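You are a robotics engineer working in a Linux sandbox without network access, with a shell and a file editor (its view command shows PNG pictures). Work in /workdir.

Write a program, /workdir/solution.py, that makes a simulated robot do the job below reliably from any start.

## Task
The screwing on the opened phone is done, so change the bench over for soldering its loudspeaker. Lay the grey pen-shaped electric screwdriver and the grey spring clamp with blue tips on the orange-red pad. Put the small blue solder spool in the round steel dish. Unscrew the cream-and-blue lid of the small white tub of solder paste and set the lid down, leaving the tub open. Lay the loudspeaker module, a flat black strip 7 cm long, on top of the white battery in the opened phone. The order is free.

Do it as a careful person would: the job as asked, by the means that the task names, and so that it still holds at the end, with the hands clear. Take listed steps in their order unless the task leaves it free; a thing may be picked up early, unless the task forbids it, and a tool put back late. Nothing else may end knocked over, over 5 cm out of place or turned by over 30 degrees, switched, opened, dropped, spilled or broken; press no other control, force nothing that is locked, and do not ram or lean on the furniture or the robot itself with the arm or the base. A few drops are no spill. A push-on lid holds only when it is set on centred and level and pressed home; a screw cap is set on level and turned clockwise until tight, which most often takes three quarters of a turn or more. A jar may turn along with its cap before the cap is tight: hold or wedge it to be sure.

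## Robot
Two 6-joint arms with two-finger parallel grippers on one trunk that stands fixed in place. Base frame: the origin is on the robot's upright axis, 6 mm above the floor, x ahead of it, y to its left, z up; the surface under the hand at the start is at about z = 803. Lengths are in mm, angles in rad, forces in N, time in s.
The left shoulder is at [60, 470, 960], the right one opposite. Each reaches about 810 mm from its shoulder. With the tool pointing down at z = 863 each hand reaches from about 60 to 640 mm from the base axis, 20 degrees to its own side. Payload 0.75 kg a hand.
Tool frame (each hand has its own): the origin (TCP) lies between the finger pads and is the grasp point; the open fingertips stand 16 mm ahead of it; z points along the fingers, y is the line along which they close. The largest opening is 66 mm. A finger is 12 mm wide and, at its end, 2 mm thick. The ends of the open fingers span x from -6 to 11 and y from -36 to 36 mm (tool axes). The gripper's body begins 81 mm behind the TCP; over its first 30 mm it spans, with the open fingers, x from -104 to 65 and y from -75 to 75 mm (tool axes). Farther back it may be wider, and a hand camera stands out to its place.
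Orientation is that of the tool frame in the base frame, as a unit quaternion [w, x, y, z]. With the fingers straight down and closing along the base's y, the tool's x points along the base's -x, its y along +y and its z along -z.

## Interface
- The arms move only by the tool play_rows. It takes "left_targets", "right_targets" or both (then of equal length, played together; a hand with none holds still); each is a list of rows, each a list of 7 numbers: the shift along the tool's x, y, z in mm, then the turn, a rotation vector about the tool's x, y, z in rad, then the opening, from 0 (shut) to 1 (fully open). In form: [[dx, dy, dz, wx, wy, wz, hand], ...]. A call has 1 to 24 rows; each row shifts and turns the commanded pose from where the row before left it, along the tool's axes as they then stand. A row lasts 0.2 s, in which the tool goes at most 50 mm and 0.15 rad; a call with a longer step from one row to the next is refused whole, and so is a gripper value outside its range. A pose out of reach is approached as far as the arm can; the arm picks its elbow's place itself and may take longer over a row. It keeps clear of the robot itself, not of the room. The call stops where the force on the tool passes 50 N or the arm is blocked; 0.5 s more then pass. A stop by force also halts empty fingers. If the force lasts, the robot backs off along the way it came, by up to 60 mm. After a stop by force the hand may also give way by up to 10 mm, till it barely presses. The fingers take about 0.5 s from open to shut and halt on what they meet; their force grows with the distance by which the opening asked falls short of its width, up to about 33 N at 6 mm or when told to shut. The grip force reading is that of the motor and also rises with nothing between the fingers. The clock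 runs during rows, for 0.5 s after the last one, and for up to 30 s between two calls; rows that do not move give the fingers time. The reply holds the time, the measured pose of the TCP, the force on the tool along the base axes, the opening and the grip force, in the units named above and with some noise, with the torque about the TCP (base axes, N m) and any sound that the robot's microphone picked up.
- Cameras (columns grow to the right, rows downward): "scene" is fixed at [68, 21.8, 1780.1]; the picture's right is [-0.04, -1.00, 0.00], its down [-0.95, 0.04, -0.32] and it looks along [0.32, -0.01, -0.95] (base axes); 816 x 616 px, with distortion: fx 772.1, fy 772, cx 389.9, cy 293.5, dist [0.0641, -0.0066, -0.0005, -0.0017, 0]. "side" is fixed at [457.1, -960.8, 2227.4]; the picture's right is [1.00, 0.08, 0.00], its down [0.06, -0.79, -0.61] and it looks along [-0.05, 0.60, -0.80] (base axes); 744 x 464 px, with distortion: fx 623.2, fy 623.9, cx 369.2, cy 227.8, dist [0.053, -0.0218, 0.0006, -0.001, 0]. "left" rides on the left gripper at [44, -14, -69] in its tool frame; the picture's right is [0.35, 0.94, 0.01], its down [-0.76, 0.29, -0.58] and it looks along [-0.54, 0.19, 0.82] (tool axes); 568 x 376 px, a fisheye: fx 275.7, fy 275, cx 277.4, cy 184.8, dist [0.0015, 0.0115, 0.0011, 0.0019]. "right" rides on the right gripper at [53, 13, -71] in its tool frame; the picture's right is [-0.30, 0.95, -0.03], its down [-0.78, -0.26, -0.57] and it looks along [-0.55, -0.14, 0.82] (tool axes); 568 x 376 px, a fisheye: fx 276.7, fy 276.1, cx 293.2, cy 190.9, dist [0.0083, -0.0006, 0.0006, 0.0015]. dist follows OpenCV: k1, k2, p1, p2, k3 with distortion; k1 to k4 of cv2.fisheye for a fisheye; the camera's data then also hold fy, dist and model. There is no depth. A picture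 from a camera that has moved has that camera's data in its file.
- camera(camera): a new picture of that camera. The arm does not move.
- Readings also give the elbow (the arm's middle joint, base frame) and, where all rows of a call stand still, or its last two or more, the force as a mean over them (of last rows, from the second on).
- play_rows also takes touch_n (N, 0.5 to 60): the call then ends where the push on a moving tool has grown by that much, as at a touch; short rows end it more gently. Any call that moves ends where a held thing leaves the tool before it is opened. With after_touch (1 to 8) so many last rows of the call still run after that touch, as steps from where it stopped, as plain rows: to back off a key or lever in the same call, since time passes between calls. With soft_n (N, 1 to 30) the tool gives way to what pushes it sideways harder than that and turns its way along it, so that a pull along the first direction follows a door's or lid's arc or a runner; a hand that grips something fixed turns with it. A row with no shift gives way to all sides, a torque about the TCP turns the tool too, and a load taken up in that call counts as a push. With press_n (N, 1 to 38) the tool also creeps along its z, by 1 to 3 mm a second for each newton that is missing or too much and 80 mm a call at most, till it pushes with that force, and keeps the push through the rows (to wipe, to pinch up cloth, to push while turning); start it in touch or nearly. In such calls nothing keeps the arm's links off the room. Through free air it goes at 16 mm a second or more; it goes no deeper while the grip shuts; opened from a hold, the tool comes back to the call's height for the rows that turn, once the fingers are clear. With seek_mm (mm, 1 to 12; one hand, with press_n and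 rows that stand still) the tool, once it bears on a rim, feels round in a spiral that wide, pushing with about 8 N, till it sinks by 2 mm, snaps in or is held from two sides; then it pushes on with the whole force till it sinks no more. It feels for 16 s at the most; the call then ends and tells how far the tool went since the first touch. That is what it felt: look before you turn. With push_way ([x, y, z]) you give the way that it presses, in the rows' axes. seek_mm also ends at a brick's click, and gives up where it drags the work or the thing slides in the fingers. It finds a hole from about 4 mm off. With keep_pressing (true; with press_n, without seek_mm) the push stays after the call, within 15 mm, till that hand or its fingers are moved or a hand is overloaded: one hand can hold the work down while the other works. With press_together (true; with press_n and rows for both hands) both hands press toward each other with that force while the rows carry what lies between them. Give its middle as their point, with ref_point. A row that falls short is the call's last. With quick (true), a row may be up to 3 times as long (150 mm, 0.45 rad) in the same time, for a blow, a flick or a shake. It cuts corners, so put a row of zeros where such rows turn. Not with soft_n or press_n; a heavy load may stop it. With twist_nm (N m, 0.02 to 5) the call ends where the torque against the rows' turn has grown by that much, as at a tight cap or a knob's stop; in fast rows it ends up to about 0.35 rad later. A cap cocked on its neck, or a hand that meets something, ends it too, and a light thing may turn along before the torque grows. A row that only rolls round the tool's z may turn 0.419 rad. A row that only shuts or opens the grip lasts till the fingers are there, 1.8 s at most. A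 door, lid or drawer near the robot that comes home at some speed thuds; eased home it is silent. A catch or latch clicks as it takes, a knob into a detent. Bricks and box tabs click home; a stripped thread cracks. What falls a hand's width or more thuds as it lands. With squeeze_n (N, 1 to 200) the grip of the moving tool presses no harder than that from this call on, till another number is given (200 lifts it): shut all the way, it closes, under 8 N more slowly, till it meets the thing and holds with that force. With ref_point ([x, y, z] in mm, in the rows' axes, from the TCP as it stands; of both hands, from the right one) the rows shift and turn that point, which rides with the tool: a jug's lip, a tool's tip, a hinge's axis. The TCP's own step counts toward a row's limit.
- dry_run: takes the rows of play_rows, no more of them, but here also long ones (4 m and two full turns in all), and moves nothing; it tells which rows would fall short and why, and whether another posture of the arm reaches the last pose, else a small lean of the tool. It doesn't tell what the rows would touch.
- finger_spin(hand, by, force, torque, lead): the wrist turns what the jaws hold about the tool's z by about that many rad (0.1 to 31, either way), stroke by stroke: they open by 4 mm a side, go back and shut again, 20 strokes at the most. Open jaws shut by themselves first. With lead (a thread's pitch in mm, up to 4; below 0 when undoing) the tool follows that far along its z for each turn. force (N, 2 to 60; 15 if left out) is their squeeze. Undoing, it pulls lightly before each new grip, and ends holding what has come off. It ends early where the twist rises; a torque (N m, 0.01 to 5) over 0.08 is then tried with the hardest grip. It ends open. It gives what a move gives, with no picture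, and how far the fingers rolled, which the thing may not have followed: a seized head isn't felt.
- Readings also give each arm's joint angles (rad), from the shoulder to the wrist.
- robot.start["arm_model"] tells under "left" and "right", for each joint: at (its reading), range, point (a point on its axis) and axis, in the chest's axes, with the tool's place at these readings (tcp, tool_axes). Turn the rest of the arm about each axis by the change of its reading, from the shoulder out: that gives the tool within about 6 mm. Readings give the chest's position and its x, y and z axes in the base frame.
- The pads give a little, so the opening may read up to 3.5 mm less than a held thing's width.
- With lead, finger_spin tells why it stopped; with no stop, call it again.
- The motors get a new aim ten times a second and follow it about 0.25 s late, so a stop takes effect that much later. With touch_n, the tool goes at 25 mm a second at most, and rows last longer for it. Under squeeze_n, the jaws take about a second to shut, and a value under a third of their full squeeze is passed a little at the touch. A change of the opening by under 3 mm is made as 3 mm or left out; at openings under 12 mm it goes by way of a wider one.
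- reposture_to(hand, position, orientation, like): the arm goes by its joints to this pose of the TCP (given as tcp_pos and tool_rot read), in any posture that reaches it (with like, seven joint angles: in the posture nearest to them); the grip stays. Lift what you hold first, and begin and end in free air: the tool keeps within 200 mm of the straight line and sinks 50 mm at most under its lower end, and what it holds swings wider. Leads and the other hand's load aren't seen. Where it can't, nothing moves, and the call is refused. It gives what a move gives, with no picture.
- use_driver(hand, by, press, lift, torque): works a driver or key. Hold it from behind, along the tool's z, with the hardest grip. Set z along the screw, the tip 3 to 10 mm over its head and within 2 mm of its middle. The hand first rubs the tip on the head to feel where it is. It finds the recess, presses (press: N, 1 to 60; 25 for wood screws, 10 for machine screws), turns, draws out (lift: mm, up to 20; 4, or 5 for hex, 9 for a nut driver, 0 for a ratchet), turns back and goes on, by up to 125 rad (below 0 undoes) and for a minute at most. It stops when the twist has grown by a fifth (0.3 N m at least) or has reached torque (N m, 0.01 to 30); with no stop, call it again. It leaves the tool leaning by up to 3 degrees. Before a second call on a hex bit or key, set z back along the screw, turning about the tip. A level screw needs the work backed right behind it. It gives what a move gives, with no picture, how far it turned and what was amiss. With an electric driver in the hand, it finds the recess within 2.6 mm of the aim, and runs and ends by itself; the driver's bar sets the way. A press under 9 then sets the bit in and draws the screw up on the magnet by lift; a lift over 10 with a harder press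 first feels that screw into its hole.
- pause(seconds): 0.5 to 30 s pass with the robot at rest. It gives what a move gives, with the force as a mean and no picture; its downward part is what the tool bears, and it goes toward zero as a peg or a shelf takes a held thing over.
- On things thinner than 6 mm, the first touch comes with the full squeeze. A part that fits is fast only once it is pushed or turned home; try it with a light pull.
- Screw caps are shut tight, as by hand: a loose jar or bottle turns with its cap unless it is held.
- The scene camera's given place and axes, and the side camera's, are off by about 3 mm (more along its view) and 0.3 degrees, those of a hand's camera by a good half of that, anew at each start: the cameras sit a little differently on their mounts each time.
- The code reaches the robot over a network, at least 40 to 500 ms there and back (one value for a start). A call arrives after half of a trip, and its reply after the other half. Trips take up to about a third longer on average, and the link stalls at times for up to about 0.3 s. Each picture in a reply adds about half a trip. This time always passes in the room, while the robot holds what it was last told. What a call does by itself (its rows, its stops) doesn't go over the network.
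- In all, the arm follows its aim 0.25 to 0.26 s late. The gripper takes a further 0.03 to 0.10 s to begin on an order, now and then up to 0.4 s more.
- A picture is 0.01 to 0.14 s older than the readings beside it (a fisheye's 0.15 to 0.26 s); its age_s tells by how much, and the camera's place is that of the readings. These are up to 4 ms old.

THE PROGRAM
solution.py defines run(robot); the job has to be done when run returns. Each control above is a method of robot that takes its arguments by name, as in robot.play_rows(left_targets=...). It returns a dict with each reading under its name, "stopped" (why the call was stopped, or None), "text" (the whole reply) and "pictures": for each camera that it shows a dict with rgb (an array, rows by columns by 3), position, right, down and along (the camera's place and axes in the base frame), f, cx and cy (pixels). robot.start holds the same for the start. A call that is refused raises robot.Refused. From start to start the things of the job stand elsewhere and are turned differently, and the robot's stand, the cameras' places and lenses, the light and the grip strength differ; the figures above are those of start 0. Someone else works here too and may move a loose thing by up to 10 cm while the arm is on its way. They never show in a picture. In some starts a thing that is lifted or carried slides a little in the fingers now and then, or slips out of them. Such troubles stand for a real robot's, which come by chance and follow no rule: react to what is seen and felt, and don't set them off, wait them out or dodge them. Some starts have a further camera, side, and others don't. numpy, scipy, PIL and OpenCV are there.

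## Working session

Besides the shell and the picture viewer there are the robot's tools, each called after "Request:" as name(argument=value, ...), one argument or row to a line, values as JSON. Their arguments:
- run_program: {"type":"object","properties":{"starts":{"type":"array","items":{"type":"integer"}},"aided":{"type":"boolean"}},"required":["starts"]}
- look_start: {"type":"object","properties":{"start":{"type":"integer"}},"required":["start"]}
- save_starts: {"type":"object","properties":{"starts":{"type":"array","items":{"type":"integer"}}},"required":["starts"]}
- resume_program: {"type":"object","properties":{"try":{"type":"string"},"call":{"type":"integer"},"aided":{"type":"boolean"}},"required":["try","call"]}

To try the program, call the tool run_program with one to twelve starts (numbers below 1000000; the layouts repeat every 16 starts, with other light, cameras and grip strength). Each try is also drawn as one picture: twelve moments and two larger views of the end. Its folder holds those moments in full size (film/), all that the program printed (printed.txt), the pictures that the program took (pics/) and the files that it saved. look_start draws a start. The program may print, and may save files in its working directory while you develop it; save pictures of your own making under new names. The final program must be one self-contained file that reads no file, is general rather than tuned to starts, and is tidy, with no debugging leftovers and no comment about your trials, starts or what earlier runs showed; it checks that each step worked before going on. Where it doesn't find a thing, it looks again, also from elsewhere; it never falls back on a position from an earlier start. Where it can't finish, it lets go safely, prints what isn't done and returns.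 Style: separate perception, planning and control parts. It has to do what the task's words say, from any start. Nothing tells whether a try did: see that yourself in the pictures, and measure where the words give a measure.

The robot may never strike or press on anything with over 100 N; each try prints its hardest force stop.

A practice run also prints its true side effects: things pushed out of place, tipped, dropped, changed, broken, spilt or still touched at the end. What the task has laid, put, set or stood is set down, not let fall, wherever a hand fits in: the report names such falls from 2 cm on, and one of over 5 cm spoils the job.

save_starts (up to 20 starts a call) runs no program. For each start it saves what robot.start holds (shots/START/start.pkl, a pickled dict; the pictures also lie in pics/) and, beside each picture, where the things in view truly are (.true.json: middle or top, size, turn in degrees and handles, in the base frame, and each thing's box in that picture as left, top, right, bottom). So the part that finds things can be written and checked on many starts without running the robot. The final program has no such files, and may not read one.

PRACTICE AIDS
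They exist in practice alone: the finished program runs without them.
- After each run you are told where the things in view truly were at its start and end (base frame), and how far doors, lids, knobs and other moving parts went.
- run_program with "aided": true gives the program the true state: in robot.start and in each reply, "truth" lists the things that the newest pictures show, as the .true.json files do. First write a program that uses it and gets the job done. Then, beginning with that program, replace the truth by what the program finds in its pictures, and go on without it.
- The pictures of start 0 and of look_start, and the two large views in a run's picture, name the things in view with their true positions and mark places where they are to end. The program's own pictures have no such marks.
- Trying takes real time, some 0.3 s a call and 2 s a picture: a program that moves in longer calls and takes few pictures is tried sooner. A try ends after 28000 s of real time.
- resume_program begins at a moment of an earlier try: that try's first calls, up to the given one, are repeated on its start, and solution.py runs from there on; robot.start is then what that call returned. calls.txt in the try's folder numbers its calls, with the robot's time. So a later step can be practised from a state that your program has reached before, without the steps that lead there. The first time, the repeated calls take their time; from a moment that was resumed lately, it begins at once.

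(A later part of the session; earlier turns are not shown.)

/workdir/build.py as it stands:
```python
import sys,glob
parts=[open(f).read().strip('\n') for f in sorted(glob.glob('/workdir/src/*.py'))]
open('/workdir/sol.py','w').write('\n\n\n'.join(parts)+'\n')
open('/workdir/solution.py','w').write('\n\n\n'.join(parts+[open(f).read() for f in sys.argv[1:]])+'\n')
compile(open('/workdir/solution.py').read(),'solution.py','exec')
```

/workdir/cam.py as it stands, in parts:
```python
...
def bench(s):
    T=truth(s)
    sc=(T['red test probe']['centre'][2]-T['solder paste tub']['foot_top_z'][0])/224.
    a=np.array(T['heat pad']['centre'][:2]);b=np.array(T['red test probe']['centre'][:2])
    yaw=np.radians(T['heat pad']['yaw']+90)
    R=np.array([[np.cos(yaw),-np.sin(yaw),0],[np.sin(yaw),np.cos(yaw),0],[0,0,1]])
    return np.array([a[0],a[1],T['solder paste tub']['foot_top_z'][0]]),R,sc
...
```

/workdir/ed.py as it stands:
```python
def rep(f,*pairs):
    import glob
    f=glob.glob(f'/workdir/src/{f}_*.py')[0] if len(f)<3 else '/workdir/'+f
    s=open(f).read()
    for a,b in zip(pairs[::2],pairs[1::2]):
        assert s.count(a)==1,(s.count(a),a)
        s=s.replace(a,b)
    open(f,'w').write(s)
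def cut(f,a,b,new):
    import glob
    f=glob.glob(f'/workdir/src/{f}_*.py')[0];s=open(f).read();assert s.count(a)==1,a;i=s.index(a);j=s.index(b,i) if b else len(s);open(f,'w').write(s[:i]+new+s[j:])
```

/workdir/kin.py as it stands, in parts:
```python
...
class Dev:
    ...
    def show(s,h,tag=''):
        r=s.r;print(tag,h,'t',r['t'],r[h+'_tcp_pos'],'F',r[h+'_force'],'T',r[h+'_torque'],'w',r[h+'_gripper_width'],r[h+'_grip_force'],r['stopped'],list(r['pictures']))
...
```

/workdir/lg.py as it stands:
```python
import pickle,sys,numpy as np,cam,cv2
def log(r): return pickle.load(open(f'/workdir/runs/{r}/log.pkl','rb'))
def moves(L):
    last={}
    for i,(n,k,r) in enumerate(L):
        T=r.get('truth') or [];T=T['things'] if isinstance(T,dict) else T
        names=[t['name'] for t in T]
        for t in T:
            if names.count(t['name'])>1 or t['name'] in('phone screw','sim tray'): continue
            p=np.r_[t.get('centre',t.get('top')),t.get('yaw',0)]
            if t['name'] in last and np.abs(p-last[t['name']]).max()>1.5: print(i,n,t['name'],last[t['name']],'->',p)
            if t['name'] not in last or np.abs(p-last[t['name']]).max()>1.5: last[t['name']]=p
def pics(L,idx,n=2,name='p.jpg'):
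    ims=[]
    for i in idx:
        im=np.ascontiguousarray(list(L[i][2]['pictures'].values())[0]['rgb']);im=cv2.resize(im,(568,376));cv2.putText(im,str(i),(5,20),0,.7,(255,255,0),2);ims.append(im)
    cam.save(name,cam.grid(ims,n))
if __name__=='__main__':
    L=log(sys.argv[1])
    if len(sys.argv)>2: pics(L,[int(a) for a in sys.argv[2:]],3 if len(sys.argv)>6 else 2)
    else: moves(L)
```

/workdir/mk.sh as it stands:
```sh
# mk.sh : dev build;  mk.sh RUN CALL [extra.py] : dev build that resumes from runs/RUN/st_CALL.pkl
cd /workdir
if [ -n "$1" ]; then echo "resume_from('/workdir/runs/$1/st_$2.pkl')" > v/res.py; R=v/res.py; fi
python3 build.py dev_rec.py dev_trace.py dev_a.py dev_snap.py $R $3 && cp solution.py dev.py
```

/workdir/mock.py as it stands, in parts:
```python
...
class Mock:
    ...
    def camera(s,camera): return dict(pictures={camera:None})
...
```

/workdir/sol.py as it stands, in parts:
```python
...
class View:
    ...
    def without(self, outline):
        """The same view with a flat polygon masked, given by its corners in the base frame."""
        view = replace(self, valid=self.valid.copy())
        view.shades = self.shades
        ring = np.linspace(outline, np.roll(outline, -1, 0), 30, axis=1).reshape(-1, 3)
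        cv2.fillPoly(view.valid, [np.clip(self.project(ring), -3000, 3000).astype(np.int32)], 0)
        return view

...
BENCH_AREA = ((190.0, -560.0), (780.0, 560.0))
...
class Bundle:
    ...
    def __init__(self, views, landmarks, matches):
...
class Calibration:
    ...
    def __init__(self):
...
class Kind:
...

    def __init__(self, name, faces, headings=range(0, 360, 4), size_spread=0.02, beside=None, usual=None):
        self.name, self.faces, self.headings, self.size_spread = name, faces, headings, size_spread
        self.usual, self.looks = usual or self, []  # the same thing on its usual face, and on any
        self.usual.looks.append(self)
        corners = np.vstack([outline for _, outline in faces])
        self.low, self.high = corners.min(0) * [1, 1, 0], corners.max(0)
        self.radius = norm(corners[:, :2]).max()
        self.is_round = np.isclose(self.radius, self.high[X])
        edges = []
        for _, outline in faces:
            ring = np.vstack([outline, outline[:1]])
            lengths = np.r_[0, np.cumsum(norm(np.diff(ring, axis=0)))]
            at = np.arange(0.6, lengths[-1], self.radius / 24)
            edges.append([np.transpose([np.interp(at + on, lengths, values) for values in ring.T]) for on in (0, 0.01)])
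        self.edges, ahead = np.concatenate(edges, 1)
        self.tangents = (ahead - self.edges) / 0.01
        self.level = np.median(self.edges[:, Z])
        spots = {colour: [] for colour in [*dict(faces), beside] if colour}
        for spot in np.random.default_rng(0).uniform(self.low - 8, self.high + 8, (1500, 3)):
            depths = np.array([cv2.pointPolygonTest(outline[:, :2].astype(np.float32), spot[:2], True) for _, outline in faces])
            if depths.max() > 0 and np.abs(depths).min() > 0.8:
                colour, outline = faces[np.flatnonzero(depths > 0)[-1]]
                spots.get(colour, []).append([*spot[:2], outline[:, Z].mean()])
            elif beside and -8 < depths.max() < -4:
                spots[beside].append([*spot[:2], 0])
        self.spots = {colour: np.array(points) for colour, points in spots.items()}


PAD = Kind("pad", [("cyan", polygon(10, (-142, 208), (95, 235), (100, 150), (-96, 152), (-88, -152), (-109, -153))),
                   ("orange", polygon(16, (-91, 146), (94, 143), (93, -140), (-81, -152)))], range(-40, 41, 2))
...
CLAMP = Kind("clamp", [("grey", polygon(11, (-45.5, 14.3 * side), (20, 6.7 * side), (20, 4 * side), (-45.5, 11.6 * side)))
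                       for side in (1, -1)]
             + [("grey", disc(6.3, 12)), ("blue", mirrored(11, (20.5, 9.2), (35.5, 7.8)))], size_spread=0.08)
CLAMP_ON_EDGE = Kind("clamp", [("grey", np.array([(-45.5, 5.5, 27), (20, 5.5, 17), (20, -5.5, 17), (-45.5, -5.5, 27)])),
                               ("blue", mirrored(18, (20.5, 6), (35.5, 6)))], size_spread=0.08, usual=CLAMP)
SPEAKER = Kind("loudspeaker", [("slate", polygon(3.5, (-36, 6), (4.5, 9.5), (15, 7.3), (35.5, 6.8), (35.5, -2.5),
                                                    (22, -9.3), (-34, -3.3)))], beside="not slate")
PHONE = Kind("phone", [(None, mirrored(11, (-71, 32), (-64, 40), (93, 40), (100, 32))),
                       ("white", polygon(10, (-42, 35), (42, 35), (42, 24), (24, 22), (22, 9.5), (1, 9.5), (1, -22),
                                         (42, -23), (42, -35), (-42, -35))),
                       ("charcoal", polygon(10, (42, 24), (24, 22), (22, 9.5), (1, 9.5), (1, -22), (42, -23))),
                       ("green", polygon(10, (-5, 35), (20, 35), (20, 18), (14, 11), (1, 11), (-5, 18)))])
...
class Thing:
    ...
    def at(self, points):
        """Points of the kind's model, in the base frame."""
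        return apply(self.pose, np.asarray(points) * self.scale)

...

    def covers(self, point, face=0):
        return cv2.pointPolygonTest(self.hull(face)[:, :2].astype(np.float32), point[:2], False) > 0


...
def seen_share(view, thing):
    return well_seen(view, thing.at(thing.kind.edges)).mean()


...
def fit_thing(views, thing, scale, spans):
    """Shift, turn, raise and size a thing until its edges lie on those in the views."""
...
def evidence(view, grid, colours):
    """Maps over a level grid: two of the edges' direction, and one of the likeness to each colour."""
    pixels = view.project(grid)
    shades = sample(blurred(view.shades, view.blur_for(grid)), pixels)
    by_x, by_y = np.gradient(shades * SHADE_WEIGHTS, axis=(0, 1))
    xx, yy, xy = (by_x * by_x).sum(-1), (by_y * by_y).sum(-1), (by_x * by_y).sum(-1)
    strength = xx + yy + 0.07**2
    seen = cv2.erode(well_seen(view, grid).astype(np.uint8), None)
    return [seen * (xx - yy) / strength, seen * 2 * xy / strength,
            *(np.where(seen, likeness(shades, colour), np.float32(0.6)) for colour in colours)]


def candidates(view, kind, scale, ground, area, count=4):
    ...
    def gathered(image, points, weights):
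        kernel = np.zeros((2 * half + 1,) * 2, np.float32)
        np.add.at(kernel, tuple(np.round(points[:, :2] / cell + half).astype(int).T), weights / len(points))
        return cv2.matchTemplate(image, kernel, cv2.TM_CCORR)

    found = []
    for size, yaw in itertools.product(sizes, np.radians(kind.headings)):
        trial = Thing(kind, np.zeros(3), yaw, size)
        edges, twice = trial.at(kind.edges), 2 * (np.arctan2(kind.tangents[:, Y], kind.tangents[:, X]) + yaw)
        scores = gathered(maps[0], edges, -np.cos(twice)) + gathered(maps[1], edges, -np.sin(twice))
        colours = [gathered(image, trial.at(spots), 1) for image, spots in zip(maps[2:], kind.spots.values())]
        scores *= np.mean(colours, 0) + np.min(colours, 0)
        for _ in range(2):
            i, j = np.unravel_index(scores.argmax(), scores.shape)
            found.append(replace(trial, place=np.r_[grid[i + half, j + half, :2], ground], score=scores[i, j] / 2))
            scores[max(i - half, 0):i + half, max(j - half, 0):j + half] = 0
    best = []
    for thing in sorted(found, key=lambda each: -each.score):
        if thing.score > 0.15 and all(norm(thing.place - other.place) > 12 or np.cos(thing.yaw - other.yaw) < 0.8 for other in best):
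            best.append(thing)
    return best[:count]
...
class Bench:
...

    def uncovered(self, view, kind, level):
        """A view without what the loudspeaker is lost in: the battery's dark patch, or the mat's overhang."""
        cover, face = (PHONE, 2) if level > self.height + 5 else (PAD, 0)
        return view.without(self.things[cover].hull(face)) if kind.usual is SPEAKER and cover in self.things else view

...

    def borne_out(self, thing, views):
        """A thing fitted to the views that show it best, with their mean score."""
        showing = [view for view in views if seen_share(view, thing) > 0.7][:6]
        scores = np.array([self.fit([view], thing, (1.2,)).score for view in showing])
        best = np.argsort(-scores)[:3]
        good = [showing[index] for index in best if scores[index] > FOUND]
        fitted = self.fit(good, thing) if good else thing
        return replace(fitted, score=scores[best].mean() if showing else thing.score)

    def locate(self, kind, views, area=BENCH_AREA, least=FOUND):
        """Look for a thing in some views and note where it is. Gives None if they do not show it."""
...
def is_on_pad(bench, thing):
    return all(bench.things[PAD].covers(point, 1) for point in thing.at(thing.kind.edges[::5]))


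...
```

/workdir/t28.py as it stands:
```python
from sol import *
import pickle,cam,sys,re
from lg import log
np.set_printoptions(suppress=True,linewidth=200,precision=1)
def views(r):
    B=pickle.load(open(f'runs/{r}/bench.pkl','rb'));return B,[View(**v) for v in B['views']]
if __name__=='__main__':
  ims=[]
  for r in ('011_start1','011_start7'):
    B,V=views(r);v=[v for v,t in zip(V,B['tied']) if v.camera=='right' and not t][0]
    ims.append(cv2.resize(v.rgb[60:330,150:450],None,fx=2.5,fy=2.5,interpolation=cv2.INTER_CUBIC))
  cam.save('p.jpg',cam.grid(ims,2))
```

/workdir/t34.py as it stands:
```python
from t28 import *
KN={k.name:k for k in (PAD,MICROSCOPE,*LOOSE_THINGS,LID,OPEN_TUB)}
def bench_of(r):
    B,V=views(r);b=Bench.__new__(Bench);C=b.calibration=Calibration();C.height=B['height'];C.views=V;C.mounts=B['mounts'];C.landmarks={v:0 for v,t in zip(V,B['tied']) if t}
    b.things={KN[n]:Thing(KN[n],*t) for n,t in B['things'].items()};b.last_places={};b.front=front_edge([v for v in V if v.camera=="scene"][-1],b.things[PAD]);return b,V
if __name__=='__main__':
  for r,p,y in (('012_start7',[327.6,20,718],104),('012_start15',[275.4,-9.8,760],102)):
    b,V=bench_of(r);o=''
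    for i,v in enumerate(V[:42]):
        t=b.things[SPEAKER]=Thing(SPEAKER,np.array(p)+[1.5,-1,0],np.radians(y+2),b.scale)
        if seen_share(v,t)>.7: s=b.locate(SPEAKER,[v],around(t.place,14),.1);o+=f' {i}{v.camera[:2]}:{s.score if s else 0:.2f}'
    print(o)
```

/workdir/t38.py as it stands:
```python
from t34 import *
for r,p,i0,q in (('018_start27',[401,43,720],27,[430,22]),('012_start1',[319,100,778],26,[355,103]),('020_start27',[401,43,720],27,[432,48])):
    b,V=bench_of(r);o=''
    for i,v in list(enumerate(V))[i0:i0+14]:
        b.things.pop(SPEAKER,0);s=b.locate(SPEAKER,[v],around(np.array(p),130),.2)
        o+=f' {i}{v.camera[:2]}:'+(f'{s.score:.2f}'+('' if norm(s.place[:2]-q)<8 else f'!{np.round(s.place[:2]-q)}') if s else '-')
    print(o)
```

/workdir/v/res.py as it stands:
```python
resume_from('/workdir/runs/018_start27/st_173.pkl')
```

```bash
cd /workdir && export OMP_NUM_THREADS=1 OPENBLAS_NUM_THREADS=1 && python3 - <<'E'
from ed import *
rep('d','''    def covers(self, point, face=0):
        return cv2.pointPolygonTest(self.hull(face)[:, :2].astype(np.float32), point[:2], False) > 0
''','''    def covers(self, points, face=0):
        """The share of some points, or of a single one, that lie within a face's hull."""
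        hull = self.hull(face)[:, :2].astype(np.float32)
        return np.mean([cv2.pointPolygonTest(hull, point[:2], False) > 0 for point in np.atleast_2d(points)])
''','''    """Maps over a level grid: two of the edges' direction, and one of the likeness to each colour."""''',
'''    """Maps over a level grid: of what is seen, two of the edges' direction, and of the likeness to each colour."""''',
'''    return [seen * (xx - yy)''','''    return [seen.astype(np.float32), seen * (xx - yy)''',
'''        scores = gathered(maps[0], edges, -np.cos(twice)) + gathered(maps[1], edges, -np.sin(twice))
        colours = [gathered(image, trial.at(spots), 1) for image, spots in zip(maps[2:], kind.spots.values())]
        scores *= np.mean(colours, 0) + np.min(colours, 0)
''','''        scores = gathered(maps[1], edges, -np.cos(twice)) + gathered(maps[2], edges, -np.sin(twice))
        colours = [gathered(image, trial.at(spots), 1) for image, spots in zip(maps[3:], kind.spots.values())]
        scores *= (np.mean(colours, 0) + np.min(colours, 0)) / np.maximum(gathered(maps[0], edges, 1), kind.least_seen)
''','''        self.is_round = np.isclose''','''        self.least_seen = 0.5 if beside else 1.0
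        self.is_round = np.isclose''')
cut('dd','    def uncovered(','    def borne_out','''    def cover_for(self, kind, level):
        """The thing and face that the loudspeaker is lost in: the battery's dark patch, or the mat's overhang."""
        cover, face = (PHONE, 2) if level > self.height + 5 else (PAD, 0)
        return self.things.get(cover) if kind.usual is SPEAKER else None, face

    def uncovered(self, view, kind, level):
        cover, face = self.cover_for(kind, level)
        return view.without(cover.hull(face)) if cover else view

    def fit(self, views, thing, spans=(2.0, 0.7)):
        """A thing fitted to views, and scored by the part of it that can show."""
        cover, face = self.cover_for(thing.kind, thing.place[Z])
        views = [self.uncovered(view, thing.kind, thing.place[Z]) for view in views]
        thing = fit_thing(views, thing, self.scale, spans)
        if cover and cover.covers(thing.at(thing.kind.edges[::4]), face) > 0.1:
            thing.score *= 0.8 / np.clip(seen_share(views[0], thing), 0.5, 0.8)
        return thing

''')
rep('f','''    return all(bench.things[PAD].covers(point, 1) for point in thing.at(thing.kind.edges[::5]))''','''    return bench.things[PAD].covers(thing.at(thing.kind.edges[::5]), 1) == 1''')
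E
python3 build.py;python3 t38.py
```

```text
 27le:0.74 28sc:0.53 29sc:0.54 30le:0.52 31le:- 32le:0.25![-86. -29.] 33le:0.71 34le:- 35ri:0.56 36ri:0.25![ -22. -109.] 37ri:0.24![ -21. -100.] 38ri:- 39ri:0.53 40sc:0.50
 26le:0.71 27sc:0.21![-79. -31.] 28le:0.65 29le:- 30le:0.63 31le:0.47 32le:0.64 33le:- 34le:0.62 35le:- 36le:0.64 37le:- 38ri:0.56 39ri:0.60
 27le:0.75 28sc:0.50 29le:0.58 30le:0.64 31le:0.25![-87. -59.] 32le:0.67 33le:- 34ri:0.61 35ri:0.60 36ri:0.27![ -28. -125.] 37ri:- 38ri:0.50 39sc:0.52 40le:0.57
```

```bash
cd /workdir && export OMP_NUM_THREADS=1 OPENBLAS_NUM_THREADS=1 && grep -n "least_seen" src/*.py && python3 - <<'E'
from ed import *
rep('d','''    def __init__(self, name, faces, headings=range(0, 360, 4), size_spread=0.02, beside=None, usual=None):
        self.name, self.faces, self.headings, self.size_spread = name, faces, headings, size_spread
''','''    def __init__(self, name, faces, headings=range(0, 360, 4), size_spread=0.02, beside=None, least_seen=1.0,
                 usual=None):
        self.name, self.faces, self.headings, self.size_spread = name, faces, headings, size_spread
        self.least_seen = least_seen  # the share of its outline by which it can be told
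''','''        self.least_seen = 0.5 if beside else 1.0
''','','''(22, -9.3), (-34, -3.3)))], beside="not slate")''','''(22, -9.3), (-34, -3.3)))], beside="not slate", least_seen=0.5)''')
rep('dd','np.clip(seen_share(views[0], thing), 0.5, 0.8)','np.clip(seen_share(views[0], thing), thing.kind.least_seen, 0.8)')
E
python3 build.py; python3 lg.py 012_start2 | grep -i clamp | head; cat > t41.py <<'E'
from t34 import *
b,V=bench_of('012_start2');o=''
for i,v in list(enumerate(V))[10:48]:
    b.things.pop(CLAMP,0);s=b.locate(CLAMP,[v],BENCH_AREA,.3)
    if s: o+=f' {i}{v.camera[:2]}:{s.score:.2f}{"E" if s.kind is CLAMP_ON_EDGE else "F"}{np.round(s.place).astype(int)}{np.degrees(s.yaw):.0f}'
print(o)
E
time python3 t41.py
```

```text
src/d_things.py:64:        self.least_seen = 0.5 if beside else 1.0
src/d_things.py:241:        scores *= (np.mean(colours, 0) + np.min(colours, 0)) / np.maximum(gathered(maps[0], edges, 1), kind.least_seen)
86 play_rows spring clamp [ 315. -264.  746.   -1.] -> [ 315. -263.  798.   -2.]
86 play_rows clamp arm [ 323. -274.  746.    0.] -> [ 323. -273.  799.    0.]
87 play_rows spring clamp [ 315. -263.  798.   -2.] -> [ 311. -251.  748.    0.]
87 play_rows clamp arm [ 323. -273.  799.    0.] -> [ 320. -251.  757.    0.]
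365 play_rows spring clamp [ 311. -251.  748.    0.] -> [ 310. -252.  773.    0.]
365 play_rows clamp arm [ 320. -251.  757.    0.] -> [ 319. -252.  781.    0.]
366 play_rows spring clamp [ 310. -252.  773.    0.] -> [ 352. -204.  774.    8.]
366 play_rows clamp arm [ 319. -252.  781.    0.] -> [ 361. -202.  783.    0.]
367 play_rows spring clamp [ 352. -204.  774.    8.] -> [457. -80. 779.  31.]
367 play_rows clamp arm [ 361. -202.  783.    0.] -> [464. -75. 788.   0.]
 10ri:0.68F[ 318 -267  744]359 13sc:0.53F[ 317 -267  744]-1 16le:0.30E[369 232 743]81 18ri:0.31E[ 457 -159  759]230 19ri:0.76F[ 317 -267  744]-2 20ri:0.80E[ 312 -251  744]-1 21sc:0.50F[ 320 -252  744]358 22ri:0.74E[ 311 -251  744]-1 23ri:0.74E[ 315 -251  744]-1 24ri:0.71E[ 314 -251  744]359 25ri:0.72E[ 314 -251  744]359 26ri:0.43F[ 317 -252  744]359 27ri:0.79E[ 314 -250  744]-0 28ri:0.69E[ 314 -251  744]358 29ri:0.72E[ 314 -251  744]358 30ri:0.47F[ 319 -252  744]359 31ri:0.81E[ 314 -250  744]-0 32ri:0.44F[ 310 -251  744]359 34ri:0.36E[ 467 -133  759]238 35le:0.34E[371 207 744]84 36le:0.35E[373 210 744]274 40ri:0.42F[ 321 -251  744]358 41sc:0.51F[ 320 -252  744]358 42ri:0.78E[ 312 -251  744]-1 43ri:0.42F[ 321 -250  744]356 44ri:0.72E[ 314 -251  744]359 45ri:0.72E[ 314 -251  744]359 46ri:0.79E[ 314 -250  744]-0 47ri:0.79E[ 314 -250  744]-0
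real	1m54.777s
user	1m54.232s
sys	0m0.475s
```

```bash
cd /workdir && rm -rf src_021 && cp -r src src_021 && sh mk.sh && ls runs | tail -3 && df -h . | tail -1
```

```text
018_start27
019_start27
020_start27
/dev/vda        252G  6.3G   75G   8% /
```

Request:
run_program(
  starts=[28,29,30,31,32,33],
)

```text
start 28: the program ran to its end; ended at 508 s after 206 calls; force stops 0; side effects: none; picture: runs/021_start28/film.png
truly, at the start (base frame, mm): electric screwdriver middle [381.0, -138.0, 825.0], turned -87.0 degrees; heat pad middle [523.0, -75.0, 831.0], turned -95.0 degrees; solder spool middle [318.0, 86.0, 829.0], turned -99.0 degrees; parts dish top [354.0, 321.0, 817.0], turned -96.0 degrees; solder paste tub middle [353.0, 160.0, 824.0], turned -99.0 degrees; loudspeaker module middle [364.0, 48.0, 817.0], turned -5.0 degrees; phone battery middle [328.0, -44.0, 823.0], turned -91.0 degrees; spring clamp middle [313.0, -278.0, 821.0], turned -5.0 degrees; red test probe middle [393.0, 40.0, 1041.0], turned 91.0 degrees; microscope head middle [439.0, 45.0, 1171.0], slid to -0.0 (shut -21.0, open 21.0); loosen button middle [383.0, -152.0, 835.0], slid to -0.0 (shut 0.0, open 1.0); tighten button middle [382.0, -134.0, 835.0], slid to -0.0 (shut 0.0, open 1.0); lint-free wipe middle [318.0, -218.0, 818.0], its own corners [[275.0, -182.0, 815.0], [275.0, -254.0, 815.0], [361.0, -254.0, 815.0], [361.0, -186.0, 815.0]], 100% lying open; padded envelope middle [330.0, -78.0, 816.0], turned -106.0 degrees; opened phone middle [327.0, -58.0, 823.0], turned -91.0 degrees; heat-shrink sleeve middle [459.0, -161.0, 837.0], turned -134.0 degrees
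truly, at the end (base frame, mm): electric screwdriver middle [521.0, -76.0, 842.0], turned -140.0 degrees; heat pad middle [524.0, -75.0, 831.0], turned -95.0 degrees; solder spool middle [364.0, 318.0, 834.0], turned -83.0 degrees; parts dish top [354.0, 320.0, 817.0], turned -96.0 degrees; solder paste tub middle [351.0, 161.0, 824.0], turned -99.0 degrees; loudspeaker module middle [322.0, -43.0, 827.0], turned -91.0 degrees; phone battery middle [326.0, -44.0, 823.0], turned -91.0 degrees; spring clamp middle [562.0, -109.0, 838.0], turned -141.0 degrees; alcohol sprayer middle [300.0, -441.0, 832.0], turned -3.0 degrees; spray trigger middle [280.0, -485.0, 827.0], turned to -0.0 degrees (shut 0.0, open 22.0); long driver bit middle [267.0, -380.0, 817.0], turned -41.0 degrees; orange pliers middle [387.0, -540.0, 819.0], turned -9.0 degrees; cotton bud middle [289.0, -372.0, 817.0], turned -32.0 degrees; pliers arm middle [392.0, -552.0, 819.0], turned to -0.0 degrees (shut 0.0, open 28.0); white cable middle [415.0, -412.0, 820.0]; yellow toothbrush middle [376.0, -357.0, 821.0], turned -13.0 degrees
truly, parts that move: microscope head slides from -21 (shut) to 21 (open) mm: -0 at the start, -0 to -0 on the way, -0 at the end; loosen button slides from 0 (shut) to 1 (open) mm: -0 at the start, -0 to -0 on the way, -0 at the end; tighten button slides from 0 (shut) to 1 (open) mm: -0 at the start, -0 to -0 on the way, -0 at the end; spray trigger turns from 0 (shut) to 22 (open) degrees: -0 at the start, -0 to -0 on the way, -0 at the end; pliers arm turns from 0 (shut) to 28 (open) degrees: -0 at the start, -0 to -0 on the way, -0 at the end; sprung jaw slides from 0 (shut) to 16 (open) mm: -0 at the start, -0 to -0 on the way, -0 at the end; screwdriver bit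 turns from 0 (shut) to 360 (open) degrees: -0 at the start, -0 to -0 on the way, -0 at the end; clamp arm turns from 0 (shut) to 26 (open) degrees: -0 at the start, -0 to -0 on the way, -0 at the end
The bench is changed over.

start 29: the program ran to its end; ended at 508 s after 196 calls; force stops 0; side effects: none; picture: runs/021_start29/film.png
truly, at the start (base frame, mm): electric screwdriver middle [403.0, -48.0, 807.0], turned -78.0 degrees; heat pad middle [530.0, 36.0, 813.0], turned -85.0 degrees; solder spool middle [291.0, 174.0, 811.0], turned 11.0 degrees; parts dish top [311.0, 391.0, 799.0], turned -101.0 degrees; solder paste tub middle [304.0, 248.0, 806.0], turned -91.0 degrees; loudspeaker module middle [357.0, 129.0, 799.0], turned 5.0 degrees; phone battery middle [336.0, 33.0, 805.0], turned -81.0 degrees; spring clamp middle [344.0, -193.0, 803.0], turned 0.0 degrees; red test probe middle [386.0, 125.0, 1019.0], turned 106.0 degrees; microscope head middle [429.0, 137.0, 1145.0], slid to -0.0 (shut -21.0, open 21.0); focus knob middle [509.0, 184.0, 1145.0], turned to -0.0 degrees (shut -150.0, open 150.0); loosen button middle [407.0, -61.0, 816.0], slid to -0.0 (shut 0.0, open 1.0); tighten button middle [403.0, -45.0, 817.0], slid to -0.0 (shut 0.0, open 1.0); lint-free wipe middle [355.0, -135.0, 800.0], its own corners [[308.0, -107.0, 798.0], [319.0, -177.0, 798.0], [402.0, -163.0, 798.0], [392.0, -98.0, 798.0]], 100% lying open; flat screwdriver middle [428.0, 368.0, 823.0], turned -82.0 degrees; padded envelope middle [344.0, 1.0, 798.0], turned -97.0 degrees
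truly, at the end (base frame, mm): electric screwdriver middle [529.0, 23.0, 824.0], turned -140.0 degrees; heat pad middle [530.0, 36.0, 813.0], turned -85.0 degrees; solder spool middle [308.0, 398.0, 815.0], turned 31.0 degrees; parts dish top [313.0, 391.0, 799.0], turned -101.0 degrees; solder paste tub middle [304.0, 246.0, 806.0], turned -91.0 degrees; loudspeaker module middle [336.0, 33.0, 809.0], turned 98.0 degrees; phone battery middle [335.0, 32.0, 805.0], turned -81.0 degrees; spring clamp middle [494.0, 50.0, 820.0], turned -130.0 degrees; parts dish middle [313.0, 391.0, 808.0], turned -101.0 degrees; spray trigger middle [362.0, -399.0, 809.0], turned to -0.0 degrees (shut 0.0, open 22.0); alcohol sprayer middle [374.0, -354.0, 814.0], turned 6.0 degrees; long driver bit middle [329.0, -328.0, 799.0], turned -29.0 degrees; tub lid middle [318.0, 308.0, 799.0], turned 116.0 degrees; flat screwdriver middle [428.0, 368.0, 823.0], turned -82.0 degrees; blank card middle [423.0, 350.0, 798.0], turned -85.0 degrees; pliers arm middle [480.0, -445.0, 802.0], turned to 0.0 degrees (shut 0.0, open 28.0)
truly, parts that move: microscope head slides from -21 (shut) to 21 (open) mm: -0 at the start, -0 to -0 on the way, -0 at the end; focus knob turns from -150 (shut) to 150 (open) degrees: -0 at the start, -0 to -0 on the way, -0 at the end; loosen button slides from 0 (shut) to 1 (open) mm: -0 at the start, -0 to -0 on the way, -0 at the end; tighten button slides from 0 (shut) to 1 (open) mm: -0 at the start, -0 to -0 on the way, -0 at the end; clamp arm turns from 0 (shut) to 26 (open) degrees: -0 at the start, -0 to -0 on the way, -0 at the end; spray trigger turns from 0 (shut) to 22 (open) degrees: -0 at the start, -0 to -0 on the way, -0 at the end; pliers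 arm turns from 0 (shut) to 28 (open) degrees: 0 at the start, 0 to 0 on the way, 0 at the end; sprung jaw slides from 0 (shut) to 15 (open) mm: -0 at the start, -0 to -0 on the way, -0 at the end
The bench is changed over.

start 30: the program ran to its end; ended at 500 s after 204 calls; force stops 0; side effects: loose screw was pushed out of place; picture: runs/021_start30/film.png
truly, at the start (base frame, mm): electric screwdriver middle [362.0, -56.0, 744.0], turned -86.0 degrees; heat pad middle [488.0, 5.0, 749.0], turned -93.0 degrees; solder spool middle [319.0, 170.0, 748.0], turned 101.0 degrees; parts dish top [316.0, 324.0, 737.0], turned -78.0 degrees; solder paste tub middle [329.0, 224.0, 743.0], turned -81.0 degrees; loudspeaker module middle [341.0, 112.0, 736.0], turned -3.0 degrees; phone battery middle [310.0, 27.0, 742.0], turned -89.0 degrees; spring clamp middle [289.0, -181.0, 740.0], turned -8.0 degrees; red test probe middle [367.0, 105.0, 939.0], turned 97.0 degrees; microscope head middle [408.0, 111.0, 1056.0], slid to -0.0 (shut -19.0, open 19.0); focus knob middle [487.0, 144.0, 1056.0], turned to -0.0 degrees (shut -150.0, open 150.0); flat screwdriver middle [437.0, 322.0, 758.0], turned -90.0 degrees; tighten button middle [362.0, -52.0, 753.0], slid to -0.0 (shut 0.0, open 1.0); opened phone middle [310.0, 15.0, 741.0], turned -89.0 degrees; loosen button middle [363.0, -68.0, 752.0], slid to -0.0 (shut 0.0, open 1.0); padded envelope middle [314.0, -3.0, 736.0], turned -104.0 degrees
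truly, at the end (base frame, mm): electric screwdriver middle [465.0, -37.0, 758.0], turned -98.0 degrees; heat pad middle [488.0, 6.0, 749.0], turned -93.0 degrees; solder spool middle [309.0, 315.0, 752.0], turned 130.0 degrees; parts dish top [314.0, 321.0, 737.0], turned -78.0 degrees; solder paste tub middle [329.0, 226.0, 743.0], turned -80.0 degrees; loudspeaker module middle [304.0, 25.0, 745.0], turned 100.0 degrees; phone battery middle [309.0, 26.0, 742.0], turned -89.0 degrees; spring clamp middle [526.0, -19.0, 755.0], turned -131.0 degrees; 9 V battery middle [405.0, -507.0, 758.0], turned -65.0 degrees; spray trigger middle [280.0, -371.0, 745.0], turned to -0.0 degrees (shut 0.0, open 22.0); pliers arm middle [382.0, -428.0, 739.0], turned to -0.0 degrees (shut 0.0, open 28.0); orange pliers middle [378.0, -418.0, 738.0], turned -8.0 degrees; button middle [380.0, -653.0, 786.0], slid to -0.0 (shut 0.0, open 1.0); alcohol sprayer middle [296.0, -331.0, 750.0], turned -1.0 degrees; parts dish middle [314.0, 321.0, 744.0], turned -78.0 degrees; logic board middle [298.0, -637.0, 736.0], turned -60.0 degrees
truly, parts that move: microscope head slides from -19 (shut) to 19 (open) mm: -0 at the start, -0 to -0 on the way, -0 at the end; focus knob turns from -150 (shut) to 150 (open) degrees: -0 at the start, -0 to -0 on the way, -0 at the end; tighten button slides from 0 (shut) to 1 (open) mm: -0 at the start, -0 to -0 on the way, -0 at the end; loosen button slides from 0 (shut) to 1 (open) mm: -0 at the start, -0 to -0 on the way, -0 at the end; screwdriver bit turns from 0 (shut) to 360 (open) degrees: 0 at the start, 0 to 0 on the way, -0 at the end; spray trigger turns from 0 (shut) to 22 (open) degrees: -0 at the start, -0 to -0 on the way, -0 at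 the end; pliers arm turns from 0 (shut) to 28 (open) degrees: -0 at the start, -0 to -0 on the way, -0 at the end; button slides from 0 (shut) to 1 (open) mm: -0 at the start, -0 to -0 on the way, -0 at the end
The bench is changed over.

start 31: the program ran to its end; ended at 545 s after 213 calls; force stops 0; side effects: none; picture: runs/021_start31/film.png
truly, at the start (base frame, mm): electric screwdriver middle [337.0, -93.0, 757.0], turned -81.0 degrees; heat pad middle [458.0, -22.0, 763.0], turned -88.0 degrees; solder spool middle [268.0, 174.0, 761.0], turned -86.0 degrees; parts dish top [290.0, 304.0, 750.0], turned -96.0 degrees; solder paste tub middle [259.0, 95.0, 757.0], turned -70.0 degrees; loudspeaker module middle [302.0, 73.0, 750.0], turned 2.0 degrees; phone battery middle [279.0, -14.0, 756.0], turned -84.0 degrees; spring clamp middle [275.0, -225.0, 754.0], turned -3.0 degrees; focus knob middle [446.0, 117.0, 1071.0], turned to -0.0 degrees (shut -150.0, open 150.0); red test probe middle [329.0, 68.0, 954.0], turned 98.0 degrees; microscope head middle [369.0, 77.0, 1071.0], slid to -0.0 (shut -19.0, open 19.0); flat screwdriver middle [380.0, 291.0, 773.0], turned -85.0 degrees; sprung jaw middle [381.0, 245.0, 761.0], slid to -0.0 (shut 0.0, open 15.0); board holder middle [408.0, 245.0, 758.0], turned -1.0 degrees; plastic block middle [384.0, 189.0, 751.0], turned -88.0 degrees; hex bolt middle [318.0, 230.0, 754.0], turned -26.0 degrees
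truly, at the end (base frame, mm): electric screwdriver middle [451.0, -25.0, 773.0], turned -131.0 degrees; heat pad middle [458.0, -21.0, 763.0], turned -88.0 degrees; solder spool middle [301.0, 301.0, 764.0], turned -105.0 degrees; parts dish top [292.0, 303.0, 750.0], turned -96.0 degrees; solder paste tub middle [252.0, 97.0, 757.0], turned -70.0 degrees; loudspeaker module middle [277.0, -12.0, 759.0], turned 95.0 degrees; phone battery middle [278.0, -14.0, 756.0], turned -84.0 degrees; spring clamp middle [496.0, -49.0, 769.0], turned -130.0 degrees; spray trigger middle [281.0, -416.0, 760.0], turned to -0.0 degrees (shut 0.0, open 22.0); 9 V battery middle [413.0, -535.0, 772.0], turned -68.0 degrees; pliers arm middle [388.0, -464.0, 752.0], turned to 0.0 degrees (shut 0.0, open 28.0); alcohol sprayer middle [294.0, -375.0, 764.0], turned 4.0 degrees; orange pliers middle [383.0, -455.0, 752.0], turned -3.0 degrees; large USB connector middle [449.0, -438.0, 752.0], turned -12.0 degrees; white cable middle [391.0, -343.0, 756.0]; button middle [406.0, -690.0, 801.0], slid to -0.0 (shut 0.0, open 1.0)
truly, parts that move: focus knob turns from -150 (shut) to 150 (open) degrees: -0 at the start, -0 to -0 on the way, -0 at the end; microscope head slides from -19 (shut) to 19 (open) mm: -0 at the start, -0 to -0 on the way, -0 at the end; sprung jaw slides from 0 (shut) to 15 (open) mm: -0 at the start, -0 to -0 on the way, -0 at the end; loosen button slides from 0 (shut) to 1 (open) mm: -0 at the start, -0 to -0 on the way, -0 at the end; tighten button slides from 0 (shut) to 1 (open) mm: -0 at the start, -0 to -0 on the way, -0 at the end; screwdriver bit turns from 0 (shut) to 360 (open) degrees: 0 at the start, 0 to 0 on the way, -0 at the end; spray trigger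 turns from 0 (shut) to 22 (open) degrees: -0 at the start, -0 to -0 on the way, -0 at the end; pliers arm turns from 0 (shut) to 28 (open) degrees: 0 at the start, 0 to 0 on the way, 0 at the end
The bench is changed over.

start 32: the program ran to its end; ended at 459 s after 177 calls; force stops 0; side effects: none; picture: runs/021_start32/film.png
truly, at the start (base frame, mm): electric screwdriver middle [413.0, -95.0, 812.0], turned -80.0 degrees; heat pad middle [545.0, -15.0, 819.0], turned -87.0 degrees; solder spool middle [339.0, 233.0, 816.0], turned -147.0 degrees; parts dish top [338.0, 329.0, 805.0], turned -74.0 degrees; solder paste tub middle [358.0, 116.0, 812.0], turned -82.0 degrees; loudspeaker module middle [373.0, 86.0, 805.0], turned 3.0 degrees; phone battery middle [349.0, -10.0, 810.0], turned -84.0 degrees; spring clamp middle [348.0, -240.0, 810.0], turned -2.0 degrees; red test probe middle [402.0, 81.0, 1027.0], turned 108.0 degrees; microscope head middle [446.0, 92.0, 1156.0], slid to -0.0 (shut -21.0, open 21.0); tub lid middle [358.0, 116.0, 823.0], turned -82.0 degrees; tighten button middle [414.0, -91.0, 822.0], slid to -0.0 (shut 0.0, open 1.0); loosen button middle [416.0, -108.0, 822.0], slid to -0.0 (shut 0.0, open 1.0); hex bolt middle [404.0, 212.0, 809.0], turned -78.0 degrees; plastic washer middle [382.0, 183.0, 804.0], turned -69.0 degrees; opened phone middle [350.0, -23.0, 810.0], turned -84.0 degrees
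truly, at the end (base frame, mm): electric screwdriver middle [538.0, -21.0, 829.0], turned -131.0 degrees; heat pad middle [547.0, -15.0, 819.0], turned -87.0 degrees; solder spool middle [348.0, 317.0, 821.0], turned -145.0 degrees; parts dish top [342.0, 325.0, 805.0], turned -75.0 degrees; solder paste tub middle [353.0, 123.0, 812.0], turned -82.0 degrees; loudspeaker module middle [373.0, 86.0, 805.0], turned 3.0 degrees; phone battery middle [349.0, -10.0, 810.0], turned -84.0 degrees; spring clamp middle [587.0, -44.0, 826.0], turned -131.0 degrees; spray trigger middle [358.0, -449.0, 815.0], turned to -0.0 degrees (shut 0.0, open 22.0); alcohol sprayer middle [372.0, -403.0, 820.0], turned 4.0 degrees; long driver bit middle [332.0, -347.0, 805.0], turned -34.0 degrees; parts dish middle [342.0, 325.0, 813.0], turned -75.0 degrees; cotton bud middle [353.0, -336.0, 805.0], turned -25.0 degrees; pliers arm middle [476.0, -500.0, 807.0], turned to -0.0 degrees (shut 0.0, open 28.0); orange pliers middle [470.0, -489.0, 807.0], turned -2.0 degrees; 9 V battery middle [500.0, -596.0, 828.0], turned -88.0 degrees
truly, parts that move: microscope head slides from -21 (shut) to 21 (open) mm: -0 at the start, -0 to -0 on the way, -0 at the end; tighten button slides from 0 (shut) to 1 (open) mm: -0 at the start, -0 to -0 on the way, -0 at the end; loosen button slides from 0 (shut) to 1 (open) mm: -0 at the start, -0 to -0 on the way, -0 at the end; screwdriver bit turns from 0 (shut) to 360 (open) degrees: -0 at the start, -0 to -0 on the way, -0 at the end; spray trigger turns from 0 (shut) to 22 (open) degrees: -0 at the start, -0 to -0 on the way, -0 at the end; pliers arm turns from 0 (shut) to 28 (open) degrees: -0 at the start, -0 to -0 on the way, -0 at the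 end; sprung jaw slides from 0 (shut) to 15 (open) mm: -0 at the start, -0 to -0 on the way, -0 at the end; clamp arm turns from 0 (shut) to 26 (open) degrees: -0 at the start, -0 to -0 on the way, -0 at the end
Trying to lay the loudspeaker on the battery: no hand has room to move the loudspeaker.
Trying to lay the loudspeaker on the battery: no hand has room to move the loudspeaker.
Trying to lay the loudspeaker on the battery: no hand has room to move the loudspeaker.
Trying to lay the loudspeaker on the battery: no hand has room to move the loudspeaker.
Trying to lay the loudspeaker on the battery: no hand has room to move the loudspeaker.
Trying to lay the loudspeaker on the battery: no hand has room to move the loudspeaker.
Not done: lay the loudspeaker on the battery.

start 33: the program ran to its end; ended at 555 s after 233 calls; force stops 0; side effects: none; picture: runs/021_start33/film.png
truly, at the start (base frame, mm): electric screwdriver middle [338.0, -78.0, 783.0], turned -85.0 degrees; heat pad middle [472.0, -12.0, 789.0], turned -93.0 degrees; solder spool middle [302.0, 230.0, 787.0], turned 52.0 degrees; parts dish top [318.0, 340.0, 776.0], turned -105.0 degrees; solder paste tub middle [305.0, 172.0, 783.0], turned -96.0 degrees; loudspeaker module middle [315.0, 100.0, 776.0], turned -3.0 degrees; phone battery middle [283.0, 10.0, 781.0], turned -90.0 degrees; spring clamp middle [263.0, -216.0, 780.0], turned -3.0 degrees; red test probe middle [343.0, 93.0, 990.0], turned 101.0 degrees; focus knob middle [470.0, 135.0, 1114.0], turned to -0.0 degrees (shut -150.0, open 150.0); microscope head middle [386.0, 99.0, 1114.0], slid to -0.0 (shut -20.0, open 20.0); flat screwdriver middle [414.0, 323.0, 799.0], turned -89.0 degrees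; sprung jaw middle [414.0, 275.0, 786.0], slid to -0.0 (shut 0.0, open 15.0); hex bolt middle [367.0, 214.0, 780.0], turned -68.0 degrees; plastic block middle [411.0, 215.0, 777.0], turned -93.0 degrees; wire offcut middle [357.0, 224.0, 775.0], turned -138.0 degrees
truly, at the end (base frame, mm): electric screwdriver middle [469.0, -73.0, 799.0], turned -131.0 degrees; heat pad middle [472.0, -12.0, 789.0], turned -93.0 degrees; solder spool middle [307.0, 338.0, 791.0], turned 82.0 degrees; parts dish top [315.0, 339.0, 776.0], turned -106.0 degrees; solder paste tub middle [305.0, 175.0, 783.0], turned -96.0 degrees; loudspeaker module middle [282.0, 11.0, 785.0], turned 91.0 degrees; phone battery middle [285.0, 10.0, 781.0], turned -89.0 degrees; spring clamp middle [403.0, -41.0, 799.0], turned 99.0 degrees; 9 V battery middle [376.0, -554.0, 799.0], turned -93.0 degrees; spray trigger middle [252.0, -412.0, 784.0], turned to -0.0 degrees (shut 0.0, open 22.0); pliers arm middle [363.0, -472.0, 778.0], turned to 0.0 degrees (shut 0.0, open 28.0); orange pliers middle [358.0, -461.0, 778.0], turned -7.0 degrees; alcohol sprayer middle [268.0, -369.0, 788.0], turned 0.0 degrees; parts dish middle [315.0, 339.0, 784.0], turned -106.0 degrees; large USB connector middle [440.0, -430.0, 778.0], turned -22.0 degrees; cotton bud middle [240.0, -339.0, 776.0], turned -70.0 degrees
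truly, parts that move: focus knob turns from -150 (shut) to 150 (open) degrees: -0 at the start, -0 to -0 on the way, -0 at the end; microscope head slides from -20 (shut) to 20 (open) mm: -0 at the start, -0 to -0 on the way, -0 at the end; sprung jaw slides from 0 (shut) to 15 (open) mm: -0 at the start, -0 to -0 on the way, -0 at the end; tighten button slides from 0 (shut) to 1 (open) mm: -0 at the start, -0 to -0 on the way, -0 at the end; loosen button slides from 0 (shut) to 1 (open) mm: -0 at the start, -0 to -0 on the way, -0 at the end; screwdriver bit turns from 0 (shut) to 360 (open) degrees: 0 at the start, 0 to 0 on the way, 0 at the end; pliers arm turns from 0 (shut) to 28 (open) degrees: 0 at the start, 0 to 0 on the way, 0 at the end; spray trigger turns from 0 (shut) to 22 (open) degrees: -0 at the start, -0 to -0 on the way, -0 at the end
Trying to lay the screwdriver on the pad: stopped in row 14 (right hand): the held thing left the tool; the commanded pose is now the measured one.
The bench is changed over.
```

```bash
cd /workdir; ls runs | tail -7; grep -n "approach\|TROUBLE\|STEP\|HO\|locate loud" runs/021_start32/trace.txt | cut -c1-170 | head -24; echo; grep -n "approach\|TROUBLE\|STEP\|HO\|locate lid" runs/021_start30/trace.txt | cut -c1-170; echo; awk '/STEP lay the screwdriver/,/STEP lay the clamp/' runs/021_start33/trace.txt | grep -v "  go \| add " | cut -c1-160
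```

```text
020_start27
021_start28
021_start29
021_start30
021_start31
021_start32
021_start33
48:40  locate loudspeaker ['s', 'r', 'r'] (array([717.3, -83.3, 803.9]), 140, 1.029, 0.63) 1.6s
50:40 STEP put the solder spool in the dish
55:43 approach spool left cost 0 [ 0.  -0.  15.6] yaw 130 pitch 0 goal [337.4 328.7 805.7]
76:59 STEP lay the screwdriver on the pad
83:64 approach screwdriver right cost 12 [28.2  0.   2.5] yaw 0 pitch 12 goal [535.3 -17.4 819.7]
101:77 STEP lay the clamp on the pad
106:81 approach clamp right cost 30 [3.3 0.  2.9] yaw 0 pitch 22 goal [577.3 -41.4 819.4]
124:95 STEP open the tub and set its lid down
134:101 approach tub left cost 56 [ 0.   0.  15.4] yaw 70 pitch 0 goal [350.  126.9 804.1]
147:112 HO [334.2 124.1 836.4] [ 102.4   31.7 -150.     0. ]
209:172 STEP lay the loudspeaker on the battery
210:172 TROUBLE no hand has room to move the loudspeaker
211:172 TROUBLE no hand has room to move the loudspeaker
212:173 TROUBLE no hand has room to move the loudspeaker
213:173 TROUBLE no hand has room to move the loudspeaker
214:173 TROUBLE no hand has room to move the loudspeaker
215:173 TROUBLE no hand has room to move the loudspeaker
226:176  locate loudspeaker ['s'] (array([719.8, -83.9, 803.9]), 139, 1.031, 0.63) 0.4s
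229:176 STEP lay the loudspeaker on the battery
230:176 TROUBLE no hand has room to move the loudspeaker
231:176 TROUBLE no hand has room to move the loudspeaker
232:176 TROUBLE no hand has room to move the loudspeaker
233:176 TROUBLE no hand has room to move the loudspeaker
234:176 TROUBLE no hand has room to move the loudspeaker

50:40 STEP put the solder spool in the dish
55:44 approach spool left cost 2 [-0.   0.  15.4] yaw 70 pitch 0 goal [317.1 322.5 737.9]
78:62 STEP lay the screwdriver on the pad
85:66 approach screwdriver right cost 19 [25.5 -0.   1.4] yaw 0 pitch 0 goal [465.6 -34.8 750.9]
103:79 STEP lay the clamp on the pad
108:82 approach clamp right cost 23 [2.8 0.  2.7] yaw 0 pitch 22 goal [519.6 -22.8 750.9]
113:86 TROUBLE stopped in row 8 (right hand): the held thing left the tool; the commanded pose is now the measured one
132:101 STEP open the tub and set its lid down
142:107 approach tub left cost 0 [ 0.   0.  14.1] yaw -140 pitch 0 goal [331.2 224.3 736.6]
153:114 HO [313.2 154.8 769.2] [  96.5   37.3 -150.     0. ]
195:156  locate lid ['l'] (array([366.6, 273.1, 736.5]), 140, 0.89, 0.92) 0.4s
220:178 STEP lay the loudspeaker on the battery
225:182 approach loudspeaker left cost 86 [-16.8   4.   -3.9] yaw 9 pitch 4 goal [313.4  27.7 745.7]
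258:204  locate lid ['s'] (array([366.9, 272.2, 736.2]), 141, 0.913, 0.81) 0.5s

58 STEP lay the screwdriver on the pad
59  move l 1 [301.5 479.6 998.8] miss [ 1.5 -0.4 -1.2] 0.4 F [  1.6   0.2 -10.1] w 66.1
60  move r 1 [ 345.9 -104.3  825.8] miss [1.1 0.8 0.5] 0.2 F [ -9.9 -13.7   0.3] w 66.1
62  locate screwdriver ['r'] (array([342.7, -76.6, 777.5]), 275, 0.967, 0.76) 0.5s
62 approach screwdriver right cost 9 [27.1 -0.   1.5] yaw 0 pitch 0 goal [449.6 -39.9 792.8]
64  move r 1 [ 345.1 -104.1  813.4] miss [ 0.2 -0.5 -0.2] 0.3 F [3.4 2.3 5.5] w 25.5
65  move r 1 [ 345.6 -103.6  778.4] miss [ 0.7 -0.  -0.5] 0.2 F [1.9 3.4 6.1] w 25.5
67  grip (np.float64(17.9939408840949), 200.0, 'screwdriver') 15.6 33.1 [ 345.6 -103.7  777.6]
68  move r 1 [ 345.6 -102.7  810.9] miss [-0.   1.  -1.3] 0.2 F [  0.1   0.7 -10.4] w 15.6
68 take 
69 TROUBLE stopped in row 14 (right hand): the held thing left the tool; the commanded pose is now the measured one
75  move r 1 [448.9 -66.7 830.7] miss [0.  0.  5.4] 1.3 F [ 6.9  6.6 -5.3] w 9.9
77  move r 1 [448.9 -65.1 831.7] miss [0.5 1.5 6.4] 1.0 F [-19.1 -19.9  -0.2] w 66.1
79  locate screwdriver ['r'] (array([444.5, -47.8, 793. ]), -82, 0.975, 0.68) 0.6s
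80  move r 1 [448.1 -74.6 831.4] miss [-0.   0.2  6.1] 1.0 F [19.6 21.5 -2.7] w 66.1
82  locate screwdriver ['r'] (array([444.4, -46.4, 793. ]), 278, 0.991, 0.68) 0.6s
82 approach screwdriver right cost 14 [27.8 -0.   1.5] yaw 0 pitch 0 goal [473.6 -69.9 792.7]
88  move r 1 [448.3 -74.1 818.7] miss [ 0.3 -0.2  4.3] 1.0 F [20.4 20.2 -4.6] w 25.8
89  move r 1 [448.7 -73.3 800.9] miss [0.7 0.6 6.4] 1.0 F [2.5 1.5 5.1] w 25.8
91  grip (np.float64(18.434415771187304), 200.0, 'screwdriver') 16.0 33.4 [448.5 -73.5 798.9]
93  move r 1 [448.  -73.2 822. ] miss [-0.5  0.3  3.2] 0.7 F [-15.2 -17.4   1.4] w 16.0
93 take 
98  move r 1 [456.6 -90.9 823.8] miss [0.2 0.4 4.9] 0.9 F [17.1 18.4 -3.9] w 16.0
102  move r 1 [455.2 -93.5 829.1] miss [-1.2 -1.8  3.8] 0.9 F [19.1 19.2 -3.6] w 25.1
103 set_down 
105  locate screwdriver ['r'] (array([474. , -70.6, 793.2]), 229, 0.986, 0.67) 0.6s
105 transfer screwdriver 
105 STEP lay the clamp on the pad
```

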